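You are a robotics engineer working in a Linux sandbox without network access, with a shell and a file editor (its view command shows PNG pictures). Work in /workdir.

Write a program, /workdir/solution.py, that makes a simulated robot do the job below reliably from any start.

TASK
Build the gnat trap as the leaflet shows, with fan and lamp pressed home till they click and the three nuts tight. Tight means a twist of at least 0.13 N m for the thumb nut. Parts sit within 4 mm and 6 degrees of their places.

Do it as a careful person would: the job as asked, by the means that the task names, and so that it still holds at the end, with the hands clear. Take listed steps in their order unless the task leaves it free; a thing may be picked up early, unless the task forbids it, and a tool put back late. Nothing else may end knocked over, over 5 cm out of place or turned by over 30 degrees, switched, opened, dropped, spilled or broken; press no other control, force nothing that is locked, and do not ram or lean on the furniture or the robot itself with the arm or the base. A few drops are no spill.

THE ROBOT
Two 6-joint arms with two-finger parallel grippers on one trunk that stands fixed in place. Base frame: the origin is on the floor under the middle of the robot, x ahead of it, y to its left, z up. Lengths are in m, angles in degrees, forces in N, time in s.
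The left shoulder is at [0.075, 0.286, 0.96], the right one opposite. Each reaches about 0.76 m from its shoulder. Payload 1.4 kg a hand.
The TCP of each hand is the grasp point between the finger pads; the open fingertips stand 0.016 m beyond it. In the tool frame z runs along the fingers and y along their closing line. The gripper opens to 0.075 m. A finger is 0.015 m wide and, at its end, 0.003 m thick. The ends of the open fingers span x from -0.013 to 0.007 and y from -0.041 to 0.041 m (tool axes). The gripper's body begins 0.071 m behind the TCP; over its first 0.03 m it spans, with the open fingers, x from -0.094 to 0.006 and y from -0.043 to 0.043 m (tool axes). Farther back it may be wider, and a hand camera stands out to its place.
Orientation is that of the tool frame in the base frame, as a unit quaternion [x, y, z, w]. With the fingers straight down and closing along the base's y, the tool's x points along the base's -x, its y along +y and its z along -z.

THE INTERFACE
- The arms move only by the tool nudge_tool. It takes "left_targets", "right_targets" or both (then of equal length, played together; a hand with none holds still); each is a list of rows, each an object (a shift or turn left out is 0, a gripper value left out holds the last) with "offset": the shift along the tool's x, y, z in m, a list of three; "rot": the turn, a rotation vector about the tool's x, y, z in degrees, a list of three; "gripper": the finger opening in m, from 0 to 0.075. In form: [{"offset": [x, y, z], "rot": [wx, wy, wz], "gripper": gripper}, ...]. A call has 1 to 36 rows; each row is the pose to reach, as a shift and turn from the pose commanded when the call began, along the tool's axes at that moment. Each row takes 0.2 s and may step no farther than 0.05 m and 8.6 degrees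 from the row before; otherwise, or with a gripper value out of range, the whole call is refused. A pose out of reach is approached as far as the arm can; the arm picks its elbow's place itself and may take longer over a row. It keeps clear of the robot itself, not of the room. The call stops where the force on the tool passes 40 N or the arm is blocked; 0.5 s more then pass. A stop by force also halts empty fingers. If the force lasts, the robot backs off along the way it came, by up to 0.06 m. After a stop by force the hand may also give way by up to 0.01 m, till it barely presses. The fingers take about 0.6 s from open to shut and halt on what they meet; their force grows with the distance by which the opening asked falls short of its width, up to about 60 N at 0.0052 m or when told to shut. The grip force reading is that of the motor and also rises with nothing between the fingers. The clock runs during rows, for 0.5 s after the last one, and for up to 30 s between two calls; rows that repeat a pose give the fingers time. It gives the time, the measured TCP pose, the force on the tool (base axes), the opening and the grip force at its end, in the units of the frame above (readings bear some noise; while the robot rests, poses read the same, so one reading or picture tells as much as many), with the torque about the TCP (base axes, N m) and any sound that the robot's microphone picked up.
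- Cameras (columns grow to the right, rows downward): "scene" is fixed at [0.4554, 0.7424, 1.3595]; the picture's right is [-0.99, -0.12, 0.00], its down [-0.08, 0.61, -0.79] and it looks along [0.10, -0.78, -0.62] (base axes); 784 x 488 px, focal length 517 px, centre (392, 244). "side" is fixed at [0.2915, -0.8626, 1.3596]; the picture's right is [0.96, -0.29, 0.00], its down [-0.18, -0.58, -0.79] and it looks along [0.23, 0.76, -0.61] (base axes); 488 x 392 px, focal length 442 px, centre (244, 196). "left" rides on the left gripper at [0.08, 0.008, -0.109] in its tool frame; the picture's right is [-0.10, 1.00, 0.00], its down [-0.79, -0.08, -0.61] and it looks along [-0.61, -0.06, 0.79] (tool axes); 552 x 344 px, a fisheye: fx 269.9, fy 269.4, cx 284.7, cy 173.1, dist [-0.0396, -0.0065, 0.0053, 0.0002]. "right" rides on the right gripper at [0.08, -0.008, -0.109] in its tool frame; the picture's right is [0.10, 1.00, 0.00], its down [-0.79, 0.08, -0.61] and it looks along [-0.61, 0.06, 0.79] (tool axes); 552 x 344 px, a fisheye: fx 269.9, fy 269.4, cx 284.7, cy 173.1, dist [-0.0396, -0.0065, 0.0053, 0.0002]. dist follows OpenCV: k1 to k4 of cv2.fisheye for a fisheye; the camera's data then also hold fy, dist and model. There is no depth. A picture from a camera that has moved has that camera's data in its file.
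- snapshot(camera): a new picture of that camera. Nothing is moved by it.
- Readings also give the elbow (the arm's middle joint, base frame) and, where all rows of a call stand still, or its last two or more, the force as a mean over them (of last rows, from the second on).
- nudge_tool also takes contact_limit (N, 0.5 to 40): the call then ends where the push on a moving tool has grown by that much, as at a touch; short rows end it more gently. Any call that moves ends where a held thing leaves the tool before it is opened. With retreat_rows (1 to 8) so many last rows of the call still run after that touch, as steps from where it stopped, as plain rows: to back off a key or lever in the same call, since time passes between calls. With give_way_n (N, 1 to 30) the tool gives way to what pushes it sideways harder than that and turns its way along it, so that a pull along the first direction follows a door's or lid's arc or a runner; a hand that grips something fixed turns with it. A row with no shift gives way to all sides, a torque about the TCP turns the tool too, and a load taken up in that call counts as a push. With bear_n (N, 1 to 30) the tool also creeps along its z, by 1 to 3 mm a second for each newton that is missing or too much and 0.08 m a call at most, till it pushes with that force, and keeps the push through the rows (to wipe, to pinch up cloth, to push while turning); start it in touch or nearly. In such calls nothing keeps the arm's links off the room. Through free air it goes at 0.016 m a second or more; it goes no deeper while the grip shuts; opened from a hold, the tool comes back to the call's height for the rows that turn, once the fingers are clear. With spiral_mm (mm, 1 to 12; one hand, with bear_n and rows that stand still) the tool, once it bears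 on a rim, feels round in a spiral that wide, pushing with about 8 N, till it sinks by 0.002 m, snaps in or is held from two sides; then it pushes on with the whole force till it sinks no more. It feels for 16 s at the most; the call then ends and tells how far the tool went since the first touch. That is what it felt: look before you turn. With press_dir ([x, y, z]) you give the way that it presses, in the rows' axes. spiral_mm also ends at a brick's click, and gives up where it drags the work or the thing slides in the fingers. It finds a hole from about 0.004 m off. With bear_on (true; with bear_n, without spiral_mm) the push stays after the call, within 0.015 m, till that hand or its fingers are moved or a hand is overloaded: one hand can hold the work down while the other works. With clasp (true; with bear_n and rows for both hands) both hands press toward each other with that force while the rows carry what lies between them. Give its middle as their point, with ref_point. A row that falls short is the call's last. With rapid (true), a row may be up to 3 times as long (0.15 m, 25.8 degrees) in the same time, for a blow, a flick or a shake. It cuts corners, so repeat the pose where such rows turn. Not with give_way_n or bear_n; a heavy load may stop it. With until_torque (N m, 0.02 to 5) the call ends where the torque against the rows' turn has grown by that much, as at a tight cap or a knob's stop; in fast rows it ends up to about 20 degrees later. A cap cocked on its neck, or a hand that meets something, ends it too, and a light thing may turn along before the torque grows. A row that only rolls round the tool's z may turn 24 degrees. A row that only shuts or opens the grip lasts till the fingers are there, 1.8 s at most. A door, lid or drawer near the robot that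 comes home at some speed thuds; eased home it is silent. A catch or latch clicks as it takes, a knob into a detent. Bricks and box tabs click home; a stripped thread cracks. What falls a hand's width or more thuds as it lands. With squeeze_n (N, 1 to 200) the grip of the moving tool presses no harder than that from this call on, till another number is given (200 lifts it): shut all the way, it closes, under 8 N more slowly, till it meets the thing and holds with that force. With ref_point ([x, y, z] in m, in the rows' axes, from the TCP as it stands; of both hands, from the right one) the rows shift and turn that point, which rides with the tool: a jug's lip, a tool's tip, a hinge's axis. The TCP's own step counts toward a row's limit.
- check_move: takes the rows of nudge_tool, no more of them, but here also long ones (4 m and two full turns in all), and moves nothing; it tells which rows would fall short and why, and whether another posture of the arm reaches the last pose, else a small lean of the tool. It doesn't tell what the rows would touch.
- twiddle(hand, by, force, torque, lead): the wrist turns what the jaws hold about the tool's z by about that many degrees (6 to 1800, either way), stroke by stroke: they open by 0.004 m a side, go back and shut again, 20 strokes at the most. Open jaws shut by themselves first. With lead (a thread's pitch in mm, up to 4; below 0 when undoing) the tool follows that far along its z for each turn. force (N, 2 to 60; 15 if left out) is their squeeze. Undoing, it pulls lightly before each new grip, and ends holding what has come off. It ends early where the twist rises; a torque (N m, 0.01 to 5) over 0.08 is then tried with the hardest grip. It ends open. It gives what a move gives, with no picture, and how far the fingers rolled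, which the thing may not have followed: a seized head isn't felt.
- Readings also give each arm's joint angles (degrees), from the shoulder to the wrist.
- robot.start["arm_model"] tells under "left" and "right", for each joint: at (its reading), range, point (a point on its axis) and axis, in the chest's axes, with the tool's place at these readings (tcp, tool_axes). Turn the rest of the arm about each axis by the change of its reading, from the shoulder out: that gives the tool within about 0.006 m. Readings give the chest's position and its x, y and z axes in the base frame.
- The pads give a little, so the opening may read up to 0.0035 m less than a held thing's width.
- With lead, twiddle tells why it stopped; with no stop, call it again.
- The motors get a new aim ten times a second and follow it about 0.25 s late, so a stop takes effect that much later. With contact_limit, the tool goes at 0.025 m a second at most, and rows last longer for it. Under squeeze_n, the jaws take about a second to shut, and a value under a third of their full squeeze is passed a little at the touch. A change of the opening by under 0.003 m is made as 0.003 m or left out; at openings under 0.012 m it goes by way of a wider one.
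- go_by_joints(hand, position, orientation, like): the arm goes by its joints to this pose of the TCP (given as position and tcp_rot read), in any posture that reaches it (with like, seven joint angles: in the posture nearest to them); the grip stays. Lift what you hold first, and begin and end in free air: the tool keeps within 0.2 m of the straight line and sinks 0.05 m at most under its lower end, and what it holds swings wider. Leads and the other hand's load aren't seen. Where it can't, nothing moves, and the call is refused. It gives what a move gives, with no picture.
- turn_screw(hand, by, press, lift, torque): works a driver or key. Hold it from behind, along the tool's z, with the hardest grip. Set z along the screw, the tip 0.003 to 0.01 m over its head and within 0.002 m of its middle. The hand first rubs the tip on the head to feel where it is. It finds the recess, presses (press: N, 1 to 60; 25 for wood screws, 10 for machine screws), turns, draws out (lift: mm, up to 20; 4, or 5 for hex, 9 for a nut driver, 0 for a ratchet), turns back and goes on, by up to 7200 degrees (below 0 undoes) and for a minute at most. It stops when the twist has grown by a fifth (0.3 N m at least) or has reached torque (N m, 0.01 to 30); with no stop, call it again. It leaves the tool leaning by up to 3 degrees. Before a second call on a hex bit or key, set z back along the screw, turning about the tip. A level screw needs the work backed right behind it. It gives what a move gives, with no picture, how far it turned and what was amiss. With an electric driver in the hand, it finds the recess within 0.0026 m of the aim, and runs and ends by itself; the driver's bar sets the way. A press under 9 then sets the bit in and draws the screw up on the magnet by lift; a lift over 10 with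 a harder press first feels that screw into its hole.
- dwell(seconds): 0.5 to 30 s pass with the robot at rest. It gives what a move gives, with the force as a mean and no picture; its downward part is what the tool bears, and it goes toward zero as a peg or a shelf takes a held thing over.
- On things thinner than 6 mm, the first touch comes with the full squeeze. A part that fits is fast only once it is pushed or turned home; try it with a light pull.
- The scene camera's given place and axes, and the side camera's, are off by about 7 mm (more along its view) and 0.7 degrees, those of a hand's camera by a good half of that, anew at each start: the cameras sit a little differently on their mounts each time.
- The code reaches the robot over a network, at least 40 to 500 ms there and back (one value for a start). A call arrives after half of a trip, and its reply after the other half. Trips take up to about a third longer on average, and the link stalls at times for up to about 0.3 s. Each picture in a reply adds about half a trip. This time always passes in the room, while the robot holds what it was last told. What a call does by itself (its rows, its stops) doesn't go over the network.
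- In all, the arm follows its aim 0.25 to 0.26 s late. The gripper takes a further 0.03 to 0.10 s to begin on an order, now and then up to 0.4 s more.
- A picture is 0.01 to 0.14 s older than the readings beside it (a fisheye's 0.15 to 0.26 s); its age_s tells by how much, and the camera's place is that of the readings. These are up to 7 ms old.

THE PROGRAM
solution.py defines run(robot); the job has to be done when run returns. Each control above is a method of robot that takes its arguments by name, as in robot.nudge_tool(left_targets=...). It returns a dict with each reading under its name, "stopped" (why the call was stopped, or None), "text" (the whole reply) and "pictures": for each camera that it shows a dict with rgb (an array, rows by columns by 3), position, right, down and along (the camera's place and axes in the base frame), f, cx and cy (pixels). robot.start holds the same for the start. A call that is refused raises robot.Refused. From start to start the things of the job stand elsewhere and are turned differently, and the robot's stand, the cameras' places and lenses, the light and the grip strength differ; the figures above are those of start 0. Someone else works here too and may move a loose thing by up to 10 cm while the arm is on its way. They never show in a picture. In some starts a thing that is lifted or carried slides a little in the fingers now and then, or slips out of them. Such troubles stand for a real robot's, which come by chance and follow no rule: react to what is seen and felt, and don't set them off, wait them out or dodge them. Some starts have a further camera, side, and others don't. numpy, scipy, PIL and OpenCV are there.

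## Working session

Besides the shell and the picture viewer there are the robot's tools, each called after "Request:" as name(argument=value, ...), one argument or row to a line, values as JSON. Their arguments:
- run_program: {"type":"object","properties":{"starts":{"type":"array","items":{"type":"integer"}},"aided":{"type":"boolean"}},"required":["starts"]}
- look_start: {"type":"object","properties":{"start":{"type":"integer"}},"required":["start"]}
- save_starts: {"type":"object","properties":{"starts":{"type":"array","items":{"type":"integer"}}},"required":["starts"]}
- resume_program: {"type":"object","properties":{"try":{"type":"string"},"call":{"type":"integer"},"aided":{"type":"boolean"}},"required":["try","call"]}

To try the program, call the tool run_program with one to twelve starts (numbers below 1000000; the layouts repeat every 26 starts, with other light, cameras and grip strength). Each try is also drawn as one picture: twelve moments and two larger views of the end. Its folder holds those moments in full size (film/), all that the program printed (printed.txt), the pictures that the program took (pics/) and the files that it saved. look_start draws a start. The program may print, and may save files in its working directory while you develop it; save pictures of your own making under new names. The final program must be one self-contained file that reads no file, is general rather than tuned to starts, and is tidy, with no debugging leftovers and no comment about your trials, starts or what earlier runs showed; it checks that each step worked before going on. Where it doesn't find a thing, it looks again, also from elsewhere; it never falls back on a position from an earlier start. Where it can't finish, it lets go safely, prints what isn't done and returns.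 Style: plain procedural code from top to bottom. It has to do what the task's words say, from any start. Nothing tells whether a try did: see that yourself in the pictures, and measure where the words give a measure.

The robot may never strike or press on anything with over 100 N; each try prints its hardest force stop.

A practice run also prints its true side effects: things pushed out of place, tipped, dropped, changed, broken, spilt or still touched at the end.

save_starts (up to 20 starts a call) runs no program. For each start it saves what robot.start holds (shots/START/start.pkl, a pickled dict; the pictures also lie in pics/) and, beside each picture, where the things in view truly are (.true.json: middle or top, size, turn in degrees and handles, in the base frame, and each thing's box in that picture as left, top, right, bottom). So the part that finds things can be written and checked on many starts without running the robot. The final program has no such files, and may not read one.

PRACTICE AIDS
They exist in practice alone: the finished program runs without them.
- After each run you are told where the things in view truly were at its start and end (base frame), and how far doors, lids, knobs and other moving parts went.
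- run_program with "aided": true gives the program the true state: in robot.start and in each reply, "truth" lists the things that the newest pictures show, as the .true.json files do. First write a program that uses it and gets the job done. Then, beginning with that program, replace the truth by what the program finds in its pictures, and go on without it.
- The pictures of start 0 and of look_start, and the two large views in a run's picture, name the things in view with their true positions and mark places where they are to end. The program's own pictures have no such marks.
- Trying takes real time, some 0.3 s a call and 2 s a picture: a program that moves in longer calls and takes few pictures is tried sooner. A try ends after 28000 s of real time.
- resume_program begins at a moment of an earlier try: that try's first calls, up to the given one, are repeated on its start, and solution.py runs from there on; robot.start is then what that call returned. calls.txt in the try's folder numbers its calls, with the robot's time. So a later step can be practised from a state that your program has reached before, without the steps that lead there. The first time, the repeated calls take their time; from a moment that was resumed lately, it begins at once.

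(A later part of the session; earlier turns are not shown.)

```bash
cd /workdir && cat src/g_*.py src/h_*.py src/i_*.py
```

```text
# ------------------------------------------------------------------------------- finding ways

ARM_RADIUS = 40


def joints_to(hand, pose):
    """The joint readings that bring the hand truly to the pose; they may lie past the limits."""
    errors = BELIEF['errors'][ARM[hand]]
    aim = joints_for(hand, pose)
    q = aim - errors[OFFSET]
    for _ in range(3):
        if slack(q) > -6:
            q = q + aim - joints_for(hand, true_hand(hand, q, errors))
    return q


def arm_balls(hand, q):
    """Centres of balls that cover the forearm and the wrist."""
    _, _, fore, wrist, _ = chain(hand, q)
    return np.vstack([apply(fore, [(-35 * i, 0, 0) for i in range(8)]),
                      apply(wrist, [(0, 0, 37), (0, 0, 0), (30, 0, 0), (55, 0, 0)])])


def load_of(hand):
    return [(solid_of(name), thing['pose']) for name, thing in THINGS.items() if thing['on'] == hand]


def skin_of(solid, pose):
    return np.insert(apply(pose, solid['skin']), 3, 0, axis=1)


def arm_cloud(hand, pose):
    bodies = hand_bodies(pose, gap_of(hand)) + [(solid, pose @ held) for solid, held in load_of(hand)]
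    corners = np.vstack([apply(place, solid['corners'][::1 + len(solid['corners']) // 100]) for solid, place in bodies])
    return np.vstack([np.insert(arm_balls(hand, joints_for(hand, pose)), 3, ARM_RADIUS + 10, axis=1), np.insert(corners, 3, 15, axis=1)])


def obstacles(without=()):
    """Balls (x, y, z, radius) that cover the things which no hand holds."""
    return np.vstack([skin_of(solid_of(name), place_of(name)) for name, thing in THINGS.items()
                      if thing['on'] not in SIDE and name not in without])


def room(hand, pose, gap, cloud, load=()):
    """The least distance of the arm and its load from the table, the obstacles and the end of
    its reach, up to 30."""
    q = joints_for(hand, pose)
    least = 30 if slack(q) > 12 else min(30, 6 * slack(joints_to(hand, pose)) - 4)
    if least < -9:
        return least
    near = cloud[cdist([apply(pose, [-10, 0, -60])], cloud[:, :3])[0] < 220]
    for solid, place in hand_bodies(pose, gap) + [(solid, pose @ held) for solid, held in load]:
        low, high = solid['bounds']
        local = apply(inv(place), near[:, :3])
        around = np.maximum(low - local, local - high).T.max(0) < least + near[:, 3]
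        least = min(least, apply(place, solid['corners'])[:, Z].min())
        if around.any():
            least = min(least, (distance(solid, local[around]) - near[around, 3]).min())
    balls = arm_balls(hand, q)
    tall = cloud[cloud[:, Z] + cloud[:, 3] > balls[:, Z].min() - ARM_RADIUS - least]
    return (cdist(balls, tall[:, :3]) - tall[:, 3] - ARM_RADIUS).min(initial=least)


def way_out(hand, pose, gap, cloud, load=()):
    """Poses that lead in straight lines from a pose among things into open space, or None."""
    start = room(hand, pose, gap, cloud, load)
    if start > 20:
        return [pose]
    ahead = spin(Z, bearing(pose[:3, Z] - pose[:3, X]))
    for need, lift, turn, rise in itertools.product((8, 4, 1), (0, 15), (0, 25, -25, 60, -60), (90, 60, 35, 12)):
        if rise == 90 and (lift or turn):
            continue
        corner = shift(0, 0, lift) @ pose
        direction = (ahead @ spin(Z, turn) @ spin(Y, rise))[:3, X] * -1
        for place in between(pose, corner, 8)[:lift] + between(corner, shift(direction * 260) @ corner, 8):
            free = room(hand, place, gap, cloud, load)
            if free < min(need, start - 0.5):
                break
            if free > 20:
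                return [pose, corner, place] if lift and place[Z, 3] > corner[Z, 3] else [pose, place]
    return None


def route(hand, start, goal, gap, cloud, load=()):
    """Joint angles that lead through open space from one pose to another, or None."""
    def clear(a, b):
        shares = RANDOM.permutation(steps(0, 1, 2 / (np.abs(b - a).max() + 0.1)))
        return all(room(hand, chain(hand, a + share * (b - a))[-1], gap, cloud, load) > 13 for share in shares)

    def raised(pose, scale):
        inward = unit((SHOULDER[hand] - pose[:3, 3]) * [1, 1, 0])
        return shift(scale * (RANDOM.random() * UP + RANDOM.random() * inward + RANDOM.normal(0, 0.15, 3))) @ pose

    for scale in [0] + list(np.linspace(60, 400, 150)):
        vias = [raised(pose, scale) for pose in (start, goal) if scale and RANDOM.random() < 0.8]
        stops = [joints_for(hand, pose) for pose in [start, *vias, goal]]
        if all(slack(joints_to(hand, pose)) > 3 for pose in vias) and all(map(clear, stops, stops[1:])):
            return [joints_to(hand, pose) for pose in [*vias, goal]]
    return None


def viewpoint(hand, target, gap, cloud, across=None):
    """A free pose from which the hand's camera sees the target point: steeply from above, or at
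    right angles to a direction. None if there is none."""
    others = [(solid_of(name), place_of(name)) for name in THINGS if THINGS[name]['on'] not in SIDE
              and distance(solid_of(name), apply(inv(place_of(name)), target[None]))[0] > 12]
    choices = []
    for heading, pitch, away in itertools.product(range(-120, 121, 15), range(-15, 50, 15), (200, 250, 310, 380)):
        axes = pointing(heading, pitch)
        sight = (axes @ CAMERA[hand])[:3, :3] @ unit(np.array([0, -0.22, 1]))
        eye = target - away * sight
        cost = away / 100 + (pitch / 30 if across is None else 4 * abs(sight @ across) - pitch / 60)
        choices.append((cost, eye, shift(eye - apply(axes, CAMERA[hand][:3, 3])) @ axes))
    for _, eye, pose in sorted(choices, key=lambda choice: choice[0]):
        if (slack(joints_for(hand, pose)) > 6 and room(hand, pose, gap, cloud) > 25
                and not hidden(others, target[None], eye, 6)[0]):
            return pose
    return None
# ------------------------------------------------------------------------------- moving and looking

AIM, ROBOT, CLICKS, GROUND = {}, {}, [], []
LAG = {hand: np.zeros(6) for hand in SIDE}
STIFFNESS = np.array([300, 350, 250, 13, 13, 13])  # of the joints, in N m per radian
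PARKED = {hand: shift(240, 450 * side, 280) @ pointing(30 * side, 0) for hand, side in SIDE.items()}


def need(condition, trouble):
    """Gives the condition back, or breaks off the step if it is None or False."""
    if condition is None or condition is False or condition is np.False_:
        raise RuntimeError(trouble)
    return condition


def reading(hand):
    pose = shift(np.multiply(NOW[hand + '_position'], 1000) - [0, 0, TABLE])
    pose[:3, :3] = Rotation.from_quat(NOW[hand + '_tcp_rot']).as_matrix()
    return pose


def play(hand, script, **options):
    """Commands a script of poses, one in 0.2 s, and finger openings. Gives whether all was played."""
    scale, course = 3 if options.get('rapid') else 1, [(AIM[hand], {})]
    for item in script:
        if np.ndim(item):
            course += [(pose, {}) for pose in between(course[-1][0], item, 48 * scale, 8.4 * scale)]
        else:
            course.append((course[-1][0], {'gripper': item / 1000}))
    for first in range(1, len(course), 36):
        part = course[first:first + 36]
        moves = [unscrew(inv(AIM[hand]) @ pose) for pose, _ in part]
        rows = [dict(grip, offset=(move[:3] / 1000).tolist(), rot=move[3:].tolist())
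                for move, (_, grip) in zip(moves, part)]
        reply = ROBOT['robot'].nudge_tool(**{hand + '_targets': rows}, **options)
        NOW.update(reply)
        CLICKS.extend(re.findall('heard:.*(snap|click)', reply['text']))
        note_joints(hand, joints_for(hand, reading(hand)))
        if reply['stopped'] or 'out of reach' in reply:
            AIM[hand] = reading(hand)
            need('left the tool' not in str(reply['stopped']), 'a part slipped out of the fingers')
            return False
        AIM[hand] = part[-1][0]
    return True


def eased(hand, stops, speed=40):
    """Poses for a smooth move through joint angles that comes to rest at each of them."""
    poses = []
    for a, b in zip(stops, stops[1:]):
        for count in itertools.count(1):
            part = [chain(hand, a + (b - a) * share)[-1] for share in smooth_shares(count)]
            moves = np.array([unscrew(inv(p) @ q) for p, q in zip(part, part[1:])])
            if max(norm(moves[:, :3], axis=1).max() / speed, norm(moves[:, 3:], axis=1).max() / 8) < 1:
                break
        poses += part[1:] + part[-1:]
    return poses


def smooth_shares(count):
    return (1 - np.cos(np.linspace(0, math.pi, count + 1))) / 2


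def command(hand, pose, force=0):
    """The pose to command so that the hand truly comes to this one and pushes down with the force."""
    q = joints_to(hand, pose)
    q = q + np.clip(2 * (q - JOINTS[hand]), -BACKLASH, BACKLASH) - LAG[hand]
    q = q.clip(LOWEST + 0.5, HIGHEST - 0.5)
    if force:
        rise = np.array([(chain(hand, q + step)[-1] - chain(hand, q)[-1])[Z, 3] for step in np.eye(6) / 100])
        q = q - np.degrees(force * np.degrees(rise / 10) / STIFFNESS)
    return chain(hand, q.clip(LOWEST + 0.5, HIGHEST - 0.5))[-1]


def slide(hand, *poses, step=8, touch=False):
    """Moves in straight lines through true poses. Unless it may touch, the joints' lag is learnt."""
    way = []
    for a, b in zip((place_of(hand), *poses), poses):
        way += between(a, b, step, step / 3) + [b]
    done = play(hand, [command(hand, pose) for pose in way])
    if not touch:
        need(done, 'the hand met something')
        lag = joints_for(hand, reading(hand)) - joints_for(hand, AIM[hand])
        LAG[hand] += 0.3 * (lag - LAG[hand]).clip(-0.6, 0.6)


def fingers(hand, gap, **options):
    play(hand, [gap, AIM[hand]], **options)


def all_around(hand, *poses):
    """Obstacles for a hand: the things, and the other arm where it is and at these poses."""
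    other = OTHER[hand]
    return np.vstack([obstacles()] + [arm_cloud(other, pose) for pose in (place_of(other), *poses)])


def travel(hand, goal):
    """Takes the hand and its load to a true pose, keeping clear of everything."""
    start, around = place_of(hand), (gap_of(hand), all_around(hand), load_of(hand))
    if norm(unscrew(inv(start) @ goal)) < 8:
        return slide(hand, goal)
    out = way_out(hand, start, *around) or [start, shift(0, 0, max(10, 230 - start[Z, 3])) @ start]
    into = need(way_out(hand, goal, *around), 'no way in for the hand')[::-1]
    stops = need(route(hand, out[-1], into[0], *around), 'no free way for the hand')
    if out[1:]:
        slide(hand, *out[1:], step=10)
    need(play(hand, eased(hand, [joints_for(hand, AIM[hand])] + stops, 30 if load_of(hand) else 40)),
         'the hand met something on its way')
    if into[1:]:
        slide(hand, *into[1:], step=10)


def park(*hands):
    for hand in hands:
        if norm(unscrew(inv(place_of(hand)) @ PARKED[hand])) > 60:
            travel(hand, PARKED[hand])


def picture(hand, margin=2):
    errors = BELIEF['errors'][ARM[hand]]
    view = dict(ROBOT['robot'].snapshot(camera=hand)['pictures'][hand], hand=hand, q=JOINTS[hand],
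                pose=true_camera(hand, JOINTS[hand], errors),
                own=hand_bodies(place_of(hand), gap_of(hand))[:3])
    prepare(view, margin)
    return view


def look(hand, *names):
    """Measures things in a new picture. Gives for each whether it showed where expected."""
    view = picture(hand)
    return {name: measure(view, name) for name in dict.fromkeys(names)}


# Poses of the left hand for a look over the table: x, y, z, heading, pitch and roll.
SURVEY = [(330, 460, 240, 10, 10, 0), (420, 500, 240, -40, 10, 0), (530, 420, 240, 20, 25, 0),
          (560, 220, 240, -25, 30, 0), (450, 250, 240, 45, 10, 0), (450, 90, 250, -10, 20, -20),
          (330, 80, 240, -60, -5, 0), (260, 170, 300, -10, 15, 20), (300, 300, 260, -50, 0, 0)]


def survey_views():
    """Pictures of the table from both hands; from other poses each time."""
    def go(hand, pose):
        poses = eased(hand, [joints_for(hand, AIM[hand]), joints_for(hand, pose)])
        need(play(hand, [75] + poses + poses[-1:]), 'the hand met something above the table')

    views = []
    for hand in SIDE:
        go(hand, PARKED[hand])
    for hand, side in SIDE.items():
        for stop in SURVEY:
            change = RANDOM.uniform([-25, -30, 0, -12, 0, -5], [0, 30, 20, 12, 6, 5]) * bool(THINGS)
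            x, y, z, heading, pitch, roll = stop + change
            go(hand, shift(x, y * side, z) @ pointing(heading * side, pitch, roll * side))
            views.append(picture(hand, 7))
        go(hand, PARKED[hand])
    return views


def survey(*hints):
    """Looks over the table, learns the arms' errors and finds all things that are not yet mounted."""
    mounted = [thing for thing in THINGS.values() if thing['on'] not in (None, *SIDE)]
    known = [(thing['kind'], place_of(name)) for name, thing in THINGS.items() if thing['on']]
    hints += tuple((thing['kind'], thing['pose']) for thing in THINGS.values() if thing['on'] is None)
    views = survey_views()
    errors, spread, points = calibrate(views)
    for hand in SIDE:
        own = [view for view in views if view['hand'] == hand]
        table = table_tone(own)
        for view in own:
            tool = view['pose'] @ inv(CAMERA[hand] @ screw(errors[ARM[hand]][MOUNT]))
            view['own'] = hand_bodies(tool, 75)[:3]
            prepare(view, 2)
            paint(view, table)
    kinds = list((Counter(KINDS) - Counter(thing['kind'] for thing in mounted)).elements())
    found = [('leaflet', leaflet_pose(points))]
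    found += search(kinds, views, found + known, hints)
    base = need(dict(found).get('base'), 'the base is not in sight')
    # The first rod stays the first; to begin with, it is the farthest one.
    ahead = place_of('base')[:3, X] if THINGS else base[:3, 3]
    base[:] = max((base @ spin(Z, angle) for angle in (0, 120, 240)), key=lambda pose: pose[:3, X] @ ahead)
    BELIEF.update(errors=errors, spread=spread)
    THINGS.clear()
    for kind, pose, on in [(*find, None) for find in found] + [(t['kind'], t['pose'], t['on']) for t in mounted]:
        put(f'{kind} {len(THINGS)}' if KINDS.count(kind) > 1 else kind, pose, on,
            SEATED if on else resting_spread(pose, 1, 1))
    GROUND.extend(pose[:2, 3] for _, pose in found[1:])
    note('survey missing', list((Counter(kinds) - Counter(kind for kind, _ in found)).elements()))
# ------------------------------------------------------------------------------- choosing grips

# For each kind: the width to grip, the height of the grip, and its depth beyond the TCP.
GRIPS = {'cup': (3, 32, 9), 'duct': (3, 26, 9), 'lure': (25, 17, 10), 'rotor': (16, 17, 11),
         'grid': (26, 18.5, 10), 'lamp': (20, 33, 10), 'short': (16, 34, 6), 'long': (16, 62, 4),
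         'roof': (24, 28, 4), 'nut': (22, 8.5, 11)}


def grips(kind, lying):
    """Tool poses in the thing's frame, each with a cost for its awkwardness, cheapest first."""
    _, height, depth = GRIPS[kind]
    pitches = [*range(-15, 50, 3 if kind == 'cup' else 5), *range(50, 72, 2)]
    found = []
    for pitch in [*range(40, 141, 10), *range(-120, -39, 10)] if lying else pitches:
        for heading in np.arange(0, 120, 7.5) if kind in ('duct', 'roof') else [0]:
            for side in (-39.5, 39.5) if kind in ('cup', 'duct') else [0]:
                ahead = 0.27 * pitch - 7 if side else 0
                found.append((abs(abs(pitch) - 25) / 60, spin(Z, heading) @ shift(ahead, side, height)
                              @ pointing(0, pitch) @ shift(-1, 0, -depth)))
    return sorted(found, key=lambda grip: grip[0])


def gaps(kind):
    """The openings for taking, holding and letting go."""
    width = GRIPS[kind][0]
    return width + 14, width, max(13, width + 5)


def turned(kind, pose):
    """The poses that look the same as this one."""
    ends = [pose]
    if kind in SPACERS and lies(pose):
        ends.append(pose @ shift(0, 0, SHAPES[kind]['bounds'][1][Z]) @ spin(Y, 180))
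    step = {'duct': 120, 'roof': 120, 'cup': 3}.get(kind, 7.5)
    return [end @ spin(Z, angle) for end in ends for angle in np.arange(0, 360, step)]


def cheapest(hand, kind, pose, grip, judge):
    """The three best turns of a pose for a grip, as (cost, pose, what the judge found)."""
    options, best = [], []
    for option in turned(kind, pose):
        tool = option @ grip
        if abs(tool[Z, Y]) < 0.3:
            q = joints_for(hand, tool) - BELIEF['errors'][ARM[hand]][OFFSET]
            strain = (abs(q[4] - 90) + abs(q[5])) / 200 + max(0, 8 - slack(q)) / 8 + 5 * abs(tool[Z, Y])
            options += [(strain, option)] * int(slack(q) > -4)
    for strain, option in sorted(options, key=lambda option: option[0]):
        if best and strain > best[0][0]:
            break
        cost, finding = judge(option @ grip)
        if cost < math.inf:
            best = sorted(best + [(strain + cost, option, finding)], key=lambda option: option[0])
    return best[:3]


def tightness(least):
    return 7 / (min(least, 8) + 2) - 0.7


def pick_options(hand, kind, pose, grip, cloud):
    def judge(tool):
        least = room(hand, tool, gaps(kind)[0], cloud)
        return tightness(least) if least > 0.8 else math.inf, None

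    cloud = np.vstack([cloud, skin_of(SHAPES[kind], pose)])
    return cheapest(hand, kind, pose, grip, judge)


def seat_options(hand, kind, target, grip, cloud, margin=0.8):
    """Turns of a target (pose, height to start from, greatest fall), each with its best fall."""
    pose, entry, greatest = target

    def judge(tool):
        best, least = (math.inf, None), 30
        spare = slack(joints_to(hand, shift(0, 0, entry + 4) @ tool))
        if spare < 2 + margin:
            return best
        for height in sorted({*steps(0, entry + 4, 12), *steps(0, greatest, 4)}, reverse=True):
            least = min(least, *[room(hand, shift(0, 0, height) @ tool, gap, cloud) for gap in gaps(kind)[1:]])
            if least < margin:
                break
            if height <= greatest:
                best = min(best, (tightness(least) + 2.5 * height / max(1, greatest), height))
        return best[0] + max(0, 8 - spare) / 8, best[1]

    return cheapest(hand, kind, pose, grip, judge)


def lift_off(kind):
    """How far a thing is first lifted straight up; the long spacers stand on pegs."""
    return shift(0, 0, 25 if kind == 'long' else 6)


def can_pick(hand, kind, pose, grip, cloud):
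    solid = SHAPES[kind]
    return (way_out(hand, pose @ grip, gaps(kind)[0], np.vstack([cloud, skin_of(solid, pose)]))
            and way_out(hand, lift_off(kind) @ pose @ grip, gaps(kind)[1], cloud, [(solid, inv(grip))]))


def can_seat(hand, kind, pose, entry, fall, grip, cloud):
    solid = SHAPES[kind]
    return (way_out(hand, shift(0, 0, entry + 4) @ pose @ grip, gaps(kind)[1], cloud, [(solid, inv(grip))])
            and way_out(hand, shift(0, 0, fall) @ pose @ grip, gaps(kind)[2], cloud))


def plan(kind, pose, target, cloud):
    """The cost, hand, turned pose and grip that best bring a thing to a target, or None."""
    choices = []
    for awkward, grip in grips(kind, lies(pose)):
        if len(choices) > 5 and awkward + 0.3 > min(choice[0] for choice in choices):
            break
        for hand in SIDE:
            picks = pick_options(hand, kind, pose, grip, cloud)
            seats = picks and seat_options(hand, kind, target, grip, cloud)
            choices += [(awkward + a + b, hand, start, grip, end, fall)
                        for a, start, _ in picks for b, end, fall in seats]
    for cost, hand, start, grip, end, fall in sorted(choices, key=lambda choice: choice[0])[:25]:
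        if can_pick(hand, kind, start, grip, cloud) and can_seat(hand, kind, end, target[1], fall, grip, cloud):
            return cost, hand, start, grip
    return None


def aim_for(hand, name, target):
    """The best turn of a target for the thing as it is held, and its fall; or None."""
    kind, grip, cloud = THINGS[name]['kind'], inv(THINGS[name]['pose']), obstacles()
    for _, end, fall in seat_options(hand, kind, target, grip, cloud, -1):
        if can_seat(hand, kind, end, target[1], fall, grip, cloud):
            return end, fall
    return None


def free_places(name, count):
    """Targets for putting a thing down on the bare table, between the places where things stood."""
    kind, cloud = THINGS[name]['kind'], obstacles([name])
    ways, found = postures(kind), []
    for _ in range(20 * count):
        spot = RANDOM.dirichlet([0.6] * 3) @ RANDOM.choice(GROUND, 3)
        pose = shift(spot, 0) @ spin(Z, RANDOM.uniform(0, 360)) @ ways[RANDOM.integers(len(ways))][0]
        steady = lies(pose) or kind not in ('lamp', 'long')
        footprint = apply(pose, SHAPES[kind]['corners'])[::3, :2]
        if steady and len(found) < count and cdist([*footprint, spot], cloud[:, :2]).min() > 20:
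            found.append((pose, 12, 0))
    return found


def swing_for(foot, cloud):
    """The hand, the grip and the first and last heading that turn a nut the farthest in one stroke."""
    swings = []
    for hand, pitch in itertools.product(SIDE, range(20, 56, 5)):
        grip, run = shift(0, 0, GRIPS['nut'][1]) @ pointing(0, pitch) @ shift(-1, 0, -GRIPS['nut'][2]), []
        for heading in range(-175, 180, 5):
            tool = foot @ spin(Z, heading) @ grip
            free = slack(joints_to(hand, tool)) > 3 and room(hand, tool, NUT_GAP, cloud) > 2
            run = run + [heading] if free else []
            if len(run) > 4:
                reach, mean = min(100, run[-1] - run[0]) / 2, np.mean(run)
                swings.append((min(len(run), 25) - abs(pitch - 35) / 15, hand, grip, mean + reach, mean - reach))
    for _, hand, grip, first, last in sorted(swings, key=lambda swing: -swing[0]):
        if all(way_out(hand, foot @ spin(Z, heading) @ grip, NUT_GAP, cloud) for heading in (first, last)):
            return hand, grip, first, last
    return None
```

```bash
cd /workdir && cat src/j_*.py src/k_*.py; cat tmp/mock.py; cat tmp/lg.sh; cat tmp/ov.py; cat tmp/ed.py
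```

```text
# ------------------------------------------------------------------------------- handling parts

NUT_GAP, NUT_SEAT, NUT_START = 30, 167, 173
TURNED = [0, 0, 0]


def middle(name):
    return apply(place_of(name), np.mean(solid_of(name)['bounds'], 0))


def loose(kind):
    return [name for name, thing in THINGS.items() if thing['kind'] == kind and thing['on'] is None]


def neighbours(point, reach):
    """The things on the table round a point, nearest first."""
    away = {name: norm(middle(name) - point) for name, thing in THINGS.items()
            if thing['on'] is None and name != 'leaflet'}
    return sorted([name for name in away if away[name] < reach], key=away.get)


def holds(hand, kind):
    return max(1.5, GRIPS[kind][0] - 5) < gap_of(hand) < GRIPS[kind][0] + 5


def pick(hand, name, start, grip):
    """Takes a thing, given as one of its turned poses and a grip on that."""
    kind = THINGS[name]['kind']
    if kind in SPACERS:
        put(name, start, None, resting_spread(start, 1, 1))
    grip = inv(place_of(name)) @ start @ grip
    fingers(hand, gaps(kind)[0])
    overhead = viewpoint(hand, middle(name), gap_of(hand), all_around(hand))
    if overhead is not None:
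        travel(hand, overhead)
        loosen(name, 2, 2)
        need(look(hand, name)[name] is not False, f'the {kind} is not where it was')
    way = need(way_out(hand, place_of(name) @ grip, gap_of(hand), obstacles()), f'no way to the {kind}')
    travel(hand, way[-1])
    loosen(name, 1, 1)
    need(look(hand, name)[name] is not False, f'the {kind} is not where it was')
    slide(hand, *[place_of(name) @ grip @ inv(way[0]) @ pose for pose in way[-2::-1]])
    look(hand, name)
    slide(hand, place_of(name) @ grip)
    fingers(hand, 0, squeeze_n=30)
    need(holds(hand, kind), f'the fingers missed the {kind}')
    put(name, inv(grip), hand, np.diag([1.5, 1.5, 1.5, 2, 2, 2]) ** 2)
    slide(hand, lift_off(kind) @ place_of(hand))
    look(hand, name)


def carry(hand, name, target):
    """Brings a held thing near a target and sees how it lies in the fingers. Gives what aim_for does."""
    end, _ = need(aim_for(hand, name, target), 'the grip does not suit the place')
    tool = shift(0, 0, target[1] + 4) @ end @ inv(THINGS[name]['pose'])
    travel(hand, need(way_out(hand, tool, gap_of(hand), obstacles(), load_of(hand)), 'no way to the place')[-1])
    need(holds(hand, THINGS[name]['kind']), 'a part slipped out of the fingers')
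    loosen(name, 2, 3)
    look(hand, name, *neighbours(target[0][:3, 3], 120)[:2])
    return need(aim_for(hand, name, target), 'the grip does not suit the place')


def put_down(hand, name, target):
    end, _ = carry(hand, name, target)
    tool = end @ inv(THINGS[name]['pose'])
    travel(hand, shift(0, 0, target[1] + 4) @ tool)
    slide(hand, shift(0, 0, -2) @ tool, step=3, touch=True)
    fingers(hand, gaps(THINGS[name]['kind'])[2])
    put(name, end, None, resting_spread(end, 3, 4))
    look(hand, name)
    park(hand)


def watch(hand, point, *poses):
    """Sets the other hand's camera to see a point from the side of this hand's view, if it can."""
    other = OTHER[hand]
    sight = unit((point - (poses[0] @ CAMERA[hand])[:3, 3]) * [1, 1, 0])
    post = viewpoint(other, point, 75, all_around(other, *poses), sight)
    if post is None:
        return [hand]
    fingers(other, 75)
    travel(other, post)
    return [other, hand]


def insert(hand, name, onto, seat, entry, greatest):
    """Lines a held part up over its seat with both cameras, lowers it and lets it go."""
    def tool(height):
        return place_of(onto) @ shift(0, 0, height) @ seat @ inv(THINGS[name]['pose'])

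    def off():
        return unscrew(inv(place_of(onto) @ seat) @ place_of(name))

    def sink(height, aside):
        slide(hand, aside @ tool(height or -2.5), step=3 if height > entry - 20 else 6, touch=True)
        note('down', height, off() - [0, 0, height, 0, 0, 0])
        return off()[Z] < (height + 4.5 if height else 3)

    kind = THINGS[name]['kind']
    loosen('base', 1, 0.5)
    end, fall = carry(hand, name, (place_of(onto) @ seat, entry, greatest))
    seat = inv(place_of(onto)) @ end
    eyes = watch(hand, apply(end, [0, 0, entry]), tool(entry), tool(fall))
    need(look(eyes[0], 'base', onto, name)['base'] is not False, 'the base is not where it was')
    travel(hand, tool(entry + 4))
    for attempt in range(8):
        for _ in range(3):
            loosen(name, 0.5, 0.5)
            for eye in eyes:
                look(eye, 'base', onto, name)
            miss = off() - [0, 0, entry, 0, 0, 0]
            note('miss', miss)
            slide(hand, tool(entry))
            if norm(miss[:2]) < 1.2 and abs(miss[Z]) < 3:
                break
        aside = spin(Z, 137 * attempt) @ shift(0.5 * math.sqrt(attempt // 2 * 2), 0, 0) @ spin(Z, -137 * attempt)
        heights = [entry - depth for depth in (12, 22, 45, 70, 100) if entry - depth > fall + 4] + [fall]
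        if all(sink(height, aside) for height in heights):
            break
        slide(hand, tool(entry + 1), step=5)
        loosen(name, 0.7, 2)
        loosen('base', 1, 0.5)
    else:
        need(False, f'the {kind} does not go in')
    if kind == 'nut':
        start_thread(hand, name)
    fingers(hand, gaps(kind)[2])
    put(name, seat, onto, np.diag([1.5, 1.5, 2, 2, 2, 1]) ** 2)
    loosen('base', 1, 0.5)
    seen = False
    try:
        travel(hand, way_out(hand, place_of(hand), gap_of(hand), obstacles())[-1])
        seen = any([look(eye, 'base', name)[name] for eye in eyes])
    finally:
        put(name, place_of(name), None, SEATED)
    note('seen', seen, off())
    park(*eyes[::-1])
    need(seen, f'the {kind} does not show at its seat')


def start_thread(hand, name):
    """Turns a held nut onto its rod, as far as the arm has room."""
    cloud, nut, poses = obstacles(), place_of(name), []
    for angle in range(0, -61, -5):
        tool = shift(nut[:3, 3]) @ spin(Z, angle) @ shift(-nut[:3, 3]) @ place_of(hand)
        if poses and room(hand, shift(0, 0, 2) @ tool, NUT_GAP, cloud) < 2:
            break
        poses.append(tool)
    note('thread', 5 * len(poses) - 5)
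    play(hand, [command(hand, pose, 3) for pose in poses] + [command(hand, poses[-1])] * 2)


def bring_nearer(kind, target):
    """Puts a part down where, and as, a hand can take it to the target."""
    for name in loose(kind):
        cloud, ways = obstacles([name]), []
        for place in free_places(name, 60):
            second = len(ways) < 3 and plan(kind, place[0], target, cloud)
            first = second and plan(kind, place_of(name), place, cloud)
            if first:
                ways.append((first[0] + second[0], first[1:], place))
        if ways:
            _, (hand, start, grip), place = min(ways, key=lambda way: way[0])
            note('plan relay', name, hand, place[0][:3, 3], len(ways))
            pick(hand, name, start, grip)
            return put_down(hand, name, place)
    need(False, f'no hand can take the {kind}')


def mount(kind, onto, seat, entry, greatest):
    """Brings a part of this kind to its seat, till it is seen to sit there."""
    for _ in range(6):
        target, plans = (place_of(onto) @ seat, entry, greatest), []
        need(bool(loose(kind)), f'no {kind} is in sight')
        for name in loose(kind):
            off = inv(target[0]) @ place_of(name)
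            if norm(off[:3, 3]) < 4 and off[Z, Z] > 0.996:
                return put(name, seat @ spin(Z, bearing(off[:3, X])), onto, SEATED)
        for name in loose(kind):
            found = plan(kind, place_of(name), target, obstacles([name]))
            plans += [(*found, name)] if found else []
        if plans:
            cost, hand, start, grip, name = min(plans, key=lambda found: found[0])
            note('plan', name, hand, round(math.degrees(math.acos(-grip[Z, Z]))), round(cost, 1))
            pick(hand, name, start, grip)
            insert(hand, name, onto, seat, entry, greatest)
        else:
            bring_nearer(kind, target)
    need(False, f'the {kind} does not stay at its seat')


def press_home(name):
    """Presses on a part's top with shut fingertips, harder and harder, till it clicks."""
    def tool(height):
        return shift(apply(place_of(name), [0, 0, solid_of(name)['bounds'][1][Z] + height])) @ lean

    cloud, choices = obstacles(), []
    for hand, pitch, heading in itertools.product(SIDE, range(0, 61, 5), range(-120, 121, 10)):
        lean = pointing(heading, pitch) @ shift(-5.5, 0, -16)
        q = joints_to(hand, tool(0))
        if slack(q) > 4 and slack(joints_to(hand, tool(20))) > 3:
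            choices.append((pitch / 20 + abs(q[4] - 90) / 15 + abs(q[5]) / 60 + max(0, 10 - slack(q)) / 3, hand, lean))
    for cost, hand, lean in sorted(choices, key=lambda choice: choice[0]):
        if room(hand, tool(6), 0, cloud) > 3 and way_out(hand, tool(8), 0, cloud):
            break
    else:
        need(False, f'no hand can press on the {name}')
    note('plan press', name, hand, round(math.degrees(math.acos(-lean[Z, Z]))), round(cost, 1))
    fingers(hand, 0, squeeze_n=30)
    eyes = watch(hand, tool(0)[:3, 3], tool(0), tool(40))
    travel(hand, tool(8))
    loosen('base', 1, 0.5)
    for eye in eyes:
        look(eye, 'base', THINGS[name]['on'], name)
    slide(hand, tool(5))
    slide(hand, tool(0), step=2, touch=True)
    before = len(CLICKS)
    for force in (6, 12, 17, 22, 26, 30, 33, 36):
        free = play(hand, between(AIM[hand], command(hand, tool(0), force), 3, 1) + [command(hand, tool(0), force)] * 2)
        note('press', force, unscrew(inv(tool(0)) @ place_of(hand)))
        if CLICKS[before:] or not free:
            break
    play(hand, between(AIM[hand], command(hand, tool(0)), 6, 2))
    slide(hand, tool(10), touch=True)
    loosen('base', 1, 0.5)
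    look(eyes[0], 'base', name)
    park(*eyes[::-1])
    need(bool(CLICKS[before:]), f'the {name} did not click')


def tighten(rod):
    """Runs the nut on a rod down in strokes, and tightens it till the twist is well past the mark."""
    def tool(heading, height=0):
        return shift(place_of(name)[:3, 3] + height * UP) @ spin(Z, heading) @ grip

    def arc(start, end, force=0):
        shares = smooth_shares(3 + math.ceil(abs(end - start) / 15))
        return [command(hand, tool(start + (end - start) * share), force) for share in [*shares[1:], 1, 1]]

    def see(eyes):
        loosen('base', 1, 1)
        for eye in eyes:
            look(eye, 'base', 'roof', name)

    foot = (place_of('base') @ on_rod(rod, NUT_SEAT + 3))[:3, 3]
    name = min(THINGS, key=lambda name: norm(place_of(name)[:3, 3] - foot))
    hand, grip, first, last = need(swing_for(shift(foot), obstacles([name])), 'no hand can turn the nut')
    note('plan turn', name, hand, round(math.degrees(math.acos(-grip[Z, Z]))), first, last)
    fingers(hand, NUT_GAP)
    eyes = watch(hand, foot, *[tool(heading) for heading in steps(last, first, 25)])
    travel(hand, tool(first, 14))
    see(eyes)
    heading, idle, rise, firm = first, [0.04], 0, 0
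    for stroke in range(80):
        near = TURNED[rod] + first - last > 360 * (NUT_START - NUT_SEAT) - 60 or rise > 0.12
        if near or stroke % 4 == 0:
            if stroke:
                see(eyes)
            slide(hand, tool(first), step=4)
            note('nut z', THINGS[name]['pose'][Z, 3], TURNED[rod], 'base', place_of('base')[:2, 3], bearing(place_of('base')[:3, X]))
        while heading > last and firm < 2:
            by = min(heading - last, 15 if rise > 0.06 else 30) if near else heading - last
            script = [0] * int(heading == first) + arc(heading, heading - by, 4 * near)
            play(hand, script, rapid=True, squeeze_n=200 if near else 35)
            need(holds(hand, 'nut'), 'the fingers missed the nut')
            heading, TURNED[rod] = heading - by, TURNED[rod] + by
            THINGS[name]['pose'][Z, 3] = max(NUT_SEAT, NUT_START - TURNED[rod] / 360)
            rise = NOW[hand + '_torque'][Z] - np.median(idle)
            firm = firm + 1 if near and rise > 0.17 else 0
            if not near:
                idle.append(NOW[hand + '_torque'][Z])
            elif rise > 0.08:
                see(eyes[:1])
            note('twist', TURNED[rod], rise, firm, 'base', place_of('base')[:2, 3], bearing(place_of('base')[:3, X])) if near else 0
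        if firm == 2 or TURNED[rod] > 3600:
            break
        play(hand, arc(last, last)[:2 * near] + [NUT_GAP] + arc(last, first)[:-1], rapid=True)
        heading = first
    play(hand, arc(heading, heading)[:2] + [NUT_GAP])
    park(*eyes[::-1])
    need(firm == 2, 'the nut does not get tight')
# ------------------------------------------------------------------------------- the job

def on_rod(number, height):
    return spin(Z, 120 * number) @ shift(ROD_RING, 0, height)


# The leaflet's steps. To mount a part: its kind, what it goes on, its seat there, the height
# over the seat at which it is lined up, and the height from which it may be let slide.
STEPS = [('the cup', mount, 'cup', 'base', shift(0, 0, 24), 9, 3),
         ('the lure', mount, 'lure', 'cup', shift(0, 0, 4), 10, 3),
         *[('a short spacer', mount, 'short', 'base', on_rod(rod, 24), 154, 45) for rod in range(3)],
         ('the duct', mount, 'duct', 'base', shift(0, 0, 68), 110, 40),
         ('the fan', mount, 'rotor', 'duct', shift(0, 0, 12), 12, 0),
         ("the fan's click", press_home, 'rotor'),
         ('the grid', mount, 'grid', 'duct', shift(0, 0, 28), 10, 0),
         ('the lamp', mount, 'lamp', 'grid', shift(0, 0, 11), 16, 0),
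         ("the lamp's click", press_home, 'lamp'),
         *[('a long spacer', mount, 'long', 'base', on_rod(rod, 74), 104, 30) for rod in range(3)],
         ('the roof', mount, 'roof', 'base', shift(0, 0, 162), 16, 0),
         *[step for rod in range(3) for step in (('a nut', mount, 'nut', 'base', on_rod(rod, NUT_START), 5, 0),
                                                 ("a nut's tightening", tighten, rod))]]


def clear_hands():
    """Puts down what a hand still holds, opens the fingers and takes both hands out of the way."""
    for name, thing in list(THINGS.items()):
        hand = thing['on']
        if hand in SIDE:
            fingers(hand, 0)
            places = free_places(name, 60) if holds(hand, thing['kind']) else []
            place = next((place for place in places if aim_for(hand, name, place)), None)
            if place is None:
                fingers(hand, gaps(thing['kind'])[0])
                del THINGS[name]
            else:
                put_down(hand, name, place)
    for hand in sorted(SIDE, key=lambda hand: place_of(hand)[Z, 3]):
        fingers(hand, max(gap_of(hand), min(75, gap_of(hand) + 10)))
        park(hand)


def run(robot):
    ROBOT['robot'] = robot
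    NOW.update(robot.start)
    for hand in SIDE:
        AIM[hand], JOINTS[hand] = reading(hand), joints_for(hand, reading(hand))
    done, troubles, in_sight = 0, 0, False
    done, in_sight = restore()  # dev
    while done < len(STEPS) and troubles < 6:
        _, action, *details = STEPS[done]
        try:
            if not in_sight:
                if THINGS:
                    clear_hands()
                survey(*[(details[0], place_of(details[1]) @ details[2])] if action is mount and THINGS else [])
                in_sight = True
            if checkpoint(done): break  # dev
            action(*details)
            done, troubles = done + 1, 0
        except (RuntimeError, robot.Refused) as trouble:
            print(f'Trouble with {STEPS[done][0]}: {trouble}.')
            note('TROUBLE', trouble, traceback.extract_tb(trouble.__traceback__)[-2].lineno)
            troubles, in_sight = troubles + 1, False
    if done < len(STEPS) and troubles:
        try:
            clear_hands()
        except (RuntimeError, robot.Refused):
            for hand in SIDE:
                fingers(hand, 75)
        print('Not done:', ', '.join(step[0] for step in STEPS[done:]))
    else:
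        print('The gnat trap is built.')
# mock.py start... : runs solution.py's motion logic on an ideal robot, pictures stubbed
import sys,os,pickle,time,glob,json
os.makedirs('/tmp/mock%d'%os.getpid(),exist_ok=True);os.chdir('/tmp/mock%d'%os.getpid())
SRC=open('/workdir/solution.py').read()
NAMES={'gnat trap base':'base','catch cup':'cup','scent lure':'lure','fan duct':'duct','lamp grid':'grid','rain roof':'roof','short spacer':'short','long spacer':'long','fan rotor':'rotor','violet lamp':'lamp','thumb nut':'nut'}
for s in map(int,sys.argv[1:]):
    G={};exec(compile(SRC,'solution.py','exec'),G);np=G['np']
    if os.path.exists('log.txt'): os.remove('log.txt')
    class R:
        Refused=ValueError
        def __init__(r):
            r.P=dict(G['PARKED']);r.gap={'left':.075,'right':.075};r.t=0;r.start=r.reply()
        def reply(r):
            d=dict(stopped=None,text='heard: click',time=r.t)
            for h in r.P:
                d.update({h+'_position':(r.P[h][:3,3]+[0,0,720])/1000,h+'_tcp_rot':G['Rotation'].from_matrix(r.P[h][:3,:3]).as_quat(),h+'_wrist_force':np.zeros(3),h+'_torque':np.array([0,0,getattr(r,'tq',0)]),h+'_finger_gap':r.gap[h],h+'_finger_force':0})
            return d
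        def nudge_tool(r,**a):
            if 'squeeze_n' in a: r.tq=.3*(a['squeeze_n']>100)
            for h in r.P:
                rows=a.get(h+'_targets')
                if not rows: continue
                assert len(rows)<=36;last=np.eye(4);k=3 if a.get('rapid') else 1
                for w in rows:
                    T=G['screw'](np.r_[np.multiply(w['offset'],1000),w['rot']]);d=G['unscrew'](np.linalg.inv(last)@T);last=T
                    assert np.linalg.norm(d[:3])<50*k and np.linalg.norm(d[3:])<8.6*k,d
                    if 'gripper' in w:
                        r.gap[h]=w['gripper']
                        if w['gripper']==0:
                            p=G['place_of'](h)[:3,3];D={n:G['distance'](G['solid_of'](n),G['apply'](np.linalg.inv(G['place_of'](n)),G['apply'](G['place_of'](h),[[1,0,9]])))[0] for n in G['THINGS'] if n.split()[0] in G['GRIPS']};n=min(D,key=D.get)
                            if D[n]<8: r.gap[h]=G['GRIPS'][n.split()[0]][0]/1000
                r.P[h]=r.P[h]@T;r.t+=.2*len(rows)+.6
            return r.reply()
    def survey(*h):
        if G['THINGS']: raise KeyError('second survey')
        k,_,*ds=pickle.load(open(glob.glob(f'/workdir/tmp/s0/{s}.pkl')[0],'rb'))
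        for d,e in zip((G['BELIEF'],G['THINGS']),ds): d.update(e)
        T=G['THINGS'];b=T['base']['pose'];T['base']['pose']=max((b@G['spin'](2,a) for a in(0,120,240)),key=lambda p:p[:3,0]@b[:3,3])
        G['GROUND'].extend(t['pose'][:2,3] for n,t in T.items() if n!='leaflet')
    G['survey']=survey;G['picture']=lambda h:{'hand':h};G['measure']=lambda v,n:True
    t0=time.time();r=R();G['print']=lambda *a,**k:print(*a,**k) if 'file' in k else None;G['run'](r)
    L=open('log.txt').read().split('\n')
    print(s,'calls',G['DEV']['n'],'t %.0f cpu %.0f'%(r.t,time.time()-t0),'|'.join(' '.join(l.split()[2:]).replace('left','L').replace('right','R') for l in L if ' plan ' in l[:11]),flush=True)
    for l in L:
        if 'TROUBLE' in l: print(l)
    if any('Traceback' in l or 'Error' in l for l in L) and not any('second survey' in l for l in L): print('\n'.join(L[-10:]))
    os.system(f'cp log.txt /workdir/tmp/mock{s}.txt')
#!/bin/bash
# lg.sh run from to [grep -v pattern]
awk -v a=$2 -v b=$3 '$1+0>=a && $1+0<=b' /workdir/runs/$1*/log.txt | sed -E 's/(left|right) joints allow.*: \[[^]]*\]//; s/ +/ /g; s/\[ /[/g; s/\. /, /g; s/-0,/0,/g; s/True/+/; s/ , / /' | grep -vE "${4:-XXX}" | cut -c1-${W:-200}
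# ov.py run call[:zoom] ... : pictures with the fitted outlines, cropped round the last thing measured
exec(open('/workdir/tmp/dev.py').read())
run=glob.glob('/workdir/runs/'+sys.argv[1]+'*')[0];O,PICS=pickle.load(open(run+'/over.pkl','rb'));ims=[]
for a in sys.argv[2:]:
    n,z=(list(map(float,a.split(':')))+[1])[:2];n=int(n)
    o=[e for e in O if e[0]==n];im=cv2.imdecode(PICS[n],1)
    c=o[-1][3].mean(0) if z>1 and o and len(o[-1][3]) else np.array([275.5,171.5])
    A=np.array([[z,0,275.5-z*c[0]],[0,z,171.5-z*c[1]]]);im=cv2.warpAffine(im,A,(552,344),flags=cv2.INTER_CUBIC)
    for e,col in zip(o[::-1],((0,0,255),(0,255,255),(255,255,0),(255,0,255))*3):
        for p in e[3]@A[:,:2].T+A[:,2]: cv2.circle(im,tuple(np.int32(p*16)),10,col,-1,cv2.LINE_AA,4)
    cv2.putText(im,a,(5,20),0,.6,(255,255,255),2);ims.append(im)
mont(ims,min(len(ims),2),'/workdir/tmp/a.png')
def sub(f,a,b):
    import glob
    f=glob.glob('/workdir/src/'+f+'*')[0] if '/' not in f else f
    s=open(f).read();assert s.count(a)==1,(f,s.count(a),a);open(f,'w').write(s.replace(a,b))
```

```bash
cd /workdir && export OMP_NUM_THREADS=1 OPENBLAS_NUM_THREADS=1; (python3 tmp/mock.py 0 1 > tmp/m1.txt 2>&1 &  python3 tmp/mock.py 2 3 > tmp/m2.txt 2>&1; wait); cat tmp/m1.txt tmp/m2.txt
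```

```text
0 calls 587 t 1506 cpu 150 cup L 60 1.6|lure R 40 1.3|short 3 R 60 1.5|short 2 R 60 1.0|short 1 R 60 1.0|duct L 58 3.7|rotor L 45 2.4|press rotor R 30 1.8|grid L 45 1.9|lamp L 90 1.6|press lamp R 35 2.0|long 3 R 52 0.8|long 1 R 40 0.6|long 2 R 30 0.5|roof R 35 0.7|nut 1 R 50 2.2|turn nut 1 R 55 65.0 -20.0|nut 2 R 35 1.7|turn nut 2 L 50 20.0 -80.0|nut 3 R 35 1.9|turn nut 3 R 35 65.0 -35.0
1 calls 538 t 1348 cpu 221 cup L 60 1.6|lure L 25 1.2|short 1 R 60 1.5|short 3 R 60 1.0|short 2 L 60 1.0|duct L 35 1.8|rotor L 25 1.6|press rotor L 30 1.5|grid L 56 2.1|lamp R 80 2.4|press lamp L 30 1.5|long 2 L 50 0.8|long 3 R 45 0.7|long 1 R 30 0.5|roof R 45 0.9|nut 3 R 50 2.3|turn nut 3 L 55 20.0 -75.0|relay nut 1 R [ 543.1 -300.7 0. ] 3|nut 1 R 40 2.1|turn nut 1 L 35 10.0 -90.0|nut 2 R 25 1.8
 533 TROUBLE no free way for the hand 1049
2 calls 594 t 1505 cpu 187 cup L 60 1.5|lure R 30 1.1|short 1 L 60 1.6|short 2 R 15 1.1|short 3 R 60 1.3|duct L 56 1.8|rotor R 56 3.2|press rotor R 25 1.3|relay grid L [434.6 109.9 0. ] 3|grid R 25 1.2|lamp L 60 2.0|press lamp R 25 1.3|long 2 R 45 0.7|long 3 R 25 0.4|long 1 R 30 0.5|roof R 30 0.8|nut 1 R 40 1.6|turn nut 1 R 55 72.5 -27.5|nut 2 R 20 1.1|turn nut 2 R 35 60.0 -40.0|nut 3 R 25 1.4|turn nut 3 R 35 55.0 -45.0
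3 calls 368 t 895 cpu 179 cup R 60 2.0|lure R 25 1.0|short 3 R 60 1.5|short 2 L 60 1.0|short 1 R 15 1.1|duct R 35 2.0|rotor R 45 2.2|press rotor R 20 1.1|relay grid L [476.6 -50.2 0. ] 3|grid R 25 1.2|lamp L 80 1.7|press lamp R 20 1.1|long 2 R 40 0.6|long 3 R 25 0.4|long 1 R 25 0.4|roof R 25 0.7|nut 3 R 35 1.9
 363 TROUBLE no free way for the hand 1049
```

```bash
cd /workdir && sed -n 1045,1050p solution.py | cut -c1-160; tail -n 25 tmp/mock3.txt | cut -c1-160; tail -n 22 tmp/mock1.txt | cut -c1-160; ls /tmp/mock*/ -d
```

```text
    if norm(unscrew(inv(start) @ goal)) < 8:
        return slide(hand, goal)
    out = way_out(hand, start, *around) or [start, shift(0, 0, max(10, 230 - start[Z, 3])) @ start]
    into = need(way_out(hand, goal, *around), 'no way in for the hand')[::-1]
    stops = need(route(hand, out[-1], into[0], *around), 'no free way for the hand')
    if out[1:]:
 360   . r 2 t875 z205.9 F [0. 0. 0.] T0.00 gap22.0/0 heard: click
 361   . r 4 t876 z198.4 F [0. 0. 0.] T0.00 gap22.0/0 heard: click
 361 down 0.0 [-0.  -0.  -2.5 -0.   0.  -0. ]
 361 thread 45
 362   . r 12 t879 z196.3 F [0. 0. 0.] T0.00 gap22.0/0 heard: click
 363   . r 2 t880 z196.3 F [0. 0. 0.] T0.00 gap27.0/0 heard: click
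 363 TROUBLE no free way for the hand 1049
 364   . r 2 t881 z196.3 F [0. 0. 0.] T0.00 gap37.0/0 heard: click
 365   . r 10 t884 z245.4 F [0. 0. 0.] T0.00 gap37.0/0 heard: click
 366   . r 19 t888 z281.7 F [0. 0. 0.] T0.00 gap37.0/0 heard: click
 367   . l 2 t889 z291.1 F [0. 0. 0.] T0.00 gap75.0/0 heard: click
 368   . l 27 t895 z281.6 F [0. 0. 0.] T0.00 gap75.0/0 heard: click
 368 Traceback (most recent call last):
  File "solution.py", line 1703, in run
    try: _run(Spy(robot))
         ~~~~^^^^^^^^^^^^
  File "solution.py", line 1635, in run
    survey(*[(details[0], place_of(details[1]) @ details[2])] if action is mount and THINGS else [])
    ~~~~~~^^^^^^^^^^^^^^^^^^^^^^^^^^^^^^^^^^^^^^^^^^^^^^^^^^^^^^^^^^^^^^^^^^^^^^^^^^^^^^^^^^^^^^^^^^
  File "/workdir/tmp/mock.py", line 35, in survey
    if G['THINGS']: raise KeyError('second survey')
                    ^^^^^^^^^^^^^^^^^^^^^^^^^^^^^^^
KeyError: 'second survey'

 368 == end real 179 cpu 364
 531 thread 55
 532   . r 14 t1333 z193.9 F [0. 0. 0.] T0.00 gap22.0/0 heard: click
 533   . r 2 t1334 z193.9 F [0. 0. 0.] T0.00 gap27.0/0 heard: click
 533 TROUBLE no free way for the hand 1049
 534   . r 2 t1335 z193.9 F [0. 0. 0.] T0.00 gap37.0/0 heard: click
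 535   . r 6 t1337 z220.7 F [0. 0. 0.] T0.00 gap37.0/0 heard: click
 536   . r 23 t1342 z282.6 F [0. 0. 0.] T0.00 gap37.0/0 heard: click
 537   . l 2 t1343 z264.4 F [0. 0. 0.] T0.00 gap75.0/0 heard: click
 538   . l 21 t1348 z282.8 F [0. 0. 0.] T0.00 gap75.0/0 heard: click
 538 Traceback (most recent call last):
  File "solution.py", line 1703, in run
    try: _run(Spy(robot))
         ~~~~^^^^^^^^^^^^
  File "solution.py", line 1635, in run
    survey(*[(details[0], place_of(details[1]) @ details[2])] if action is mount and THINGS else [])
    ~~~~~~^^^^^^^^^^^^^^^^^^^^^^^^^^^^^^^^^^^^^^^^^^^^^^^^^^^^^^^^^^^^^^^^^^^^^^^^^^^^^^^^^^^^^^^^^^
  File "/workdir/tmp/mock.py", line 35, in survey
    if G['THINGS']: raise KeyError('second survey')
                    ^^^^^^^^^^^^^^^^^^^^^^^^^^^^^^^
KeyError: 'second survey'

 538 == end real 221 cpu 368
/tmp/mock3212/
/tmp/mock3213/
/tmp/mock3233/
/tmp/mock3235/
/tmp/mock3255/
/tmp/mock3256/
/tmp/mock3297/
/tmp/mock3298/
/tmp/mock3593/
/tmp/mock4892/
/tmp/mock5283/
/tmp/mock5434/
/tmp/mock5435/
```

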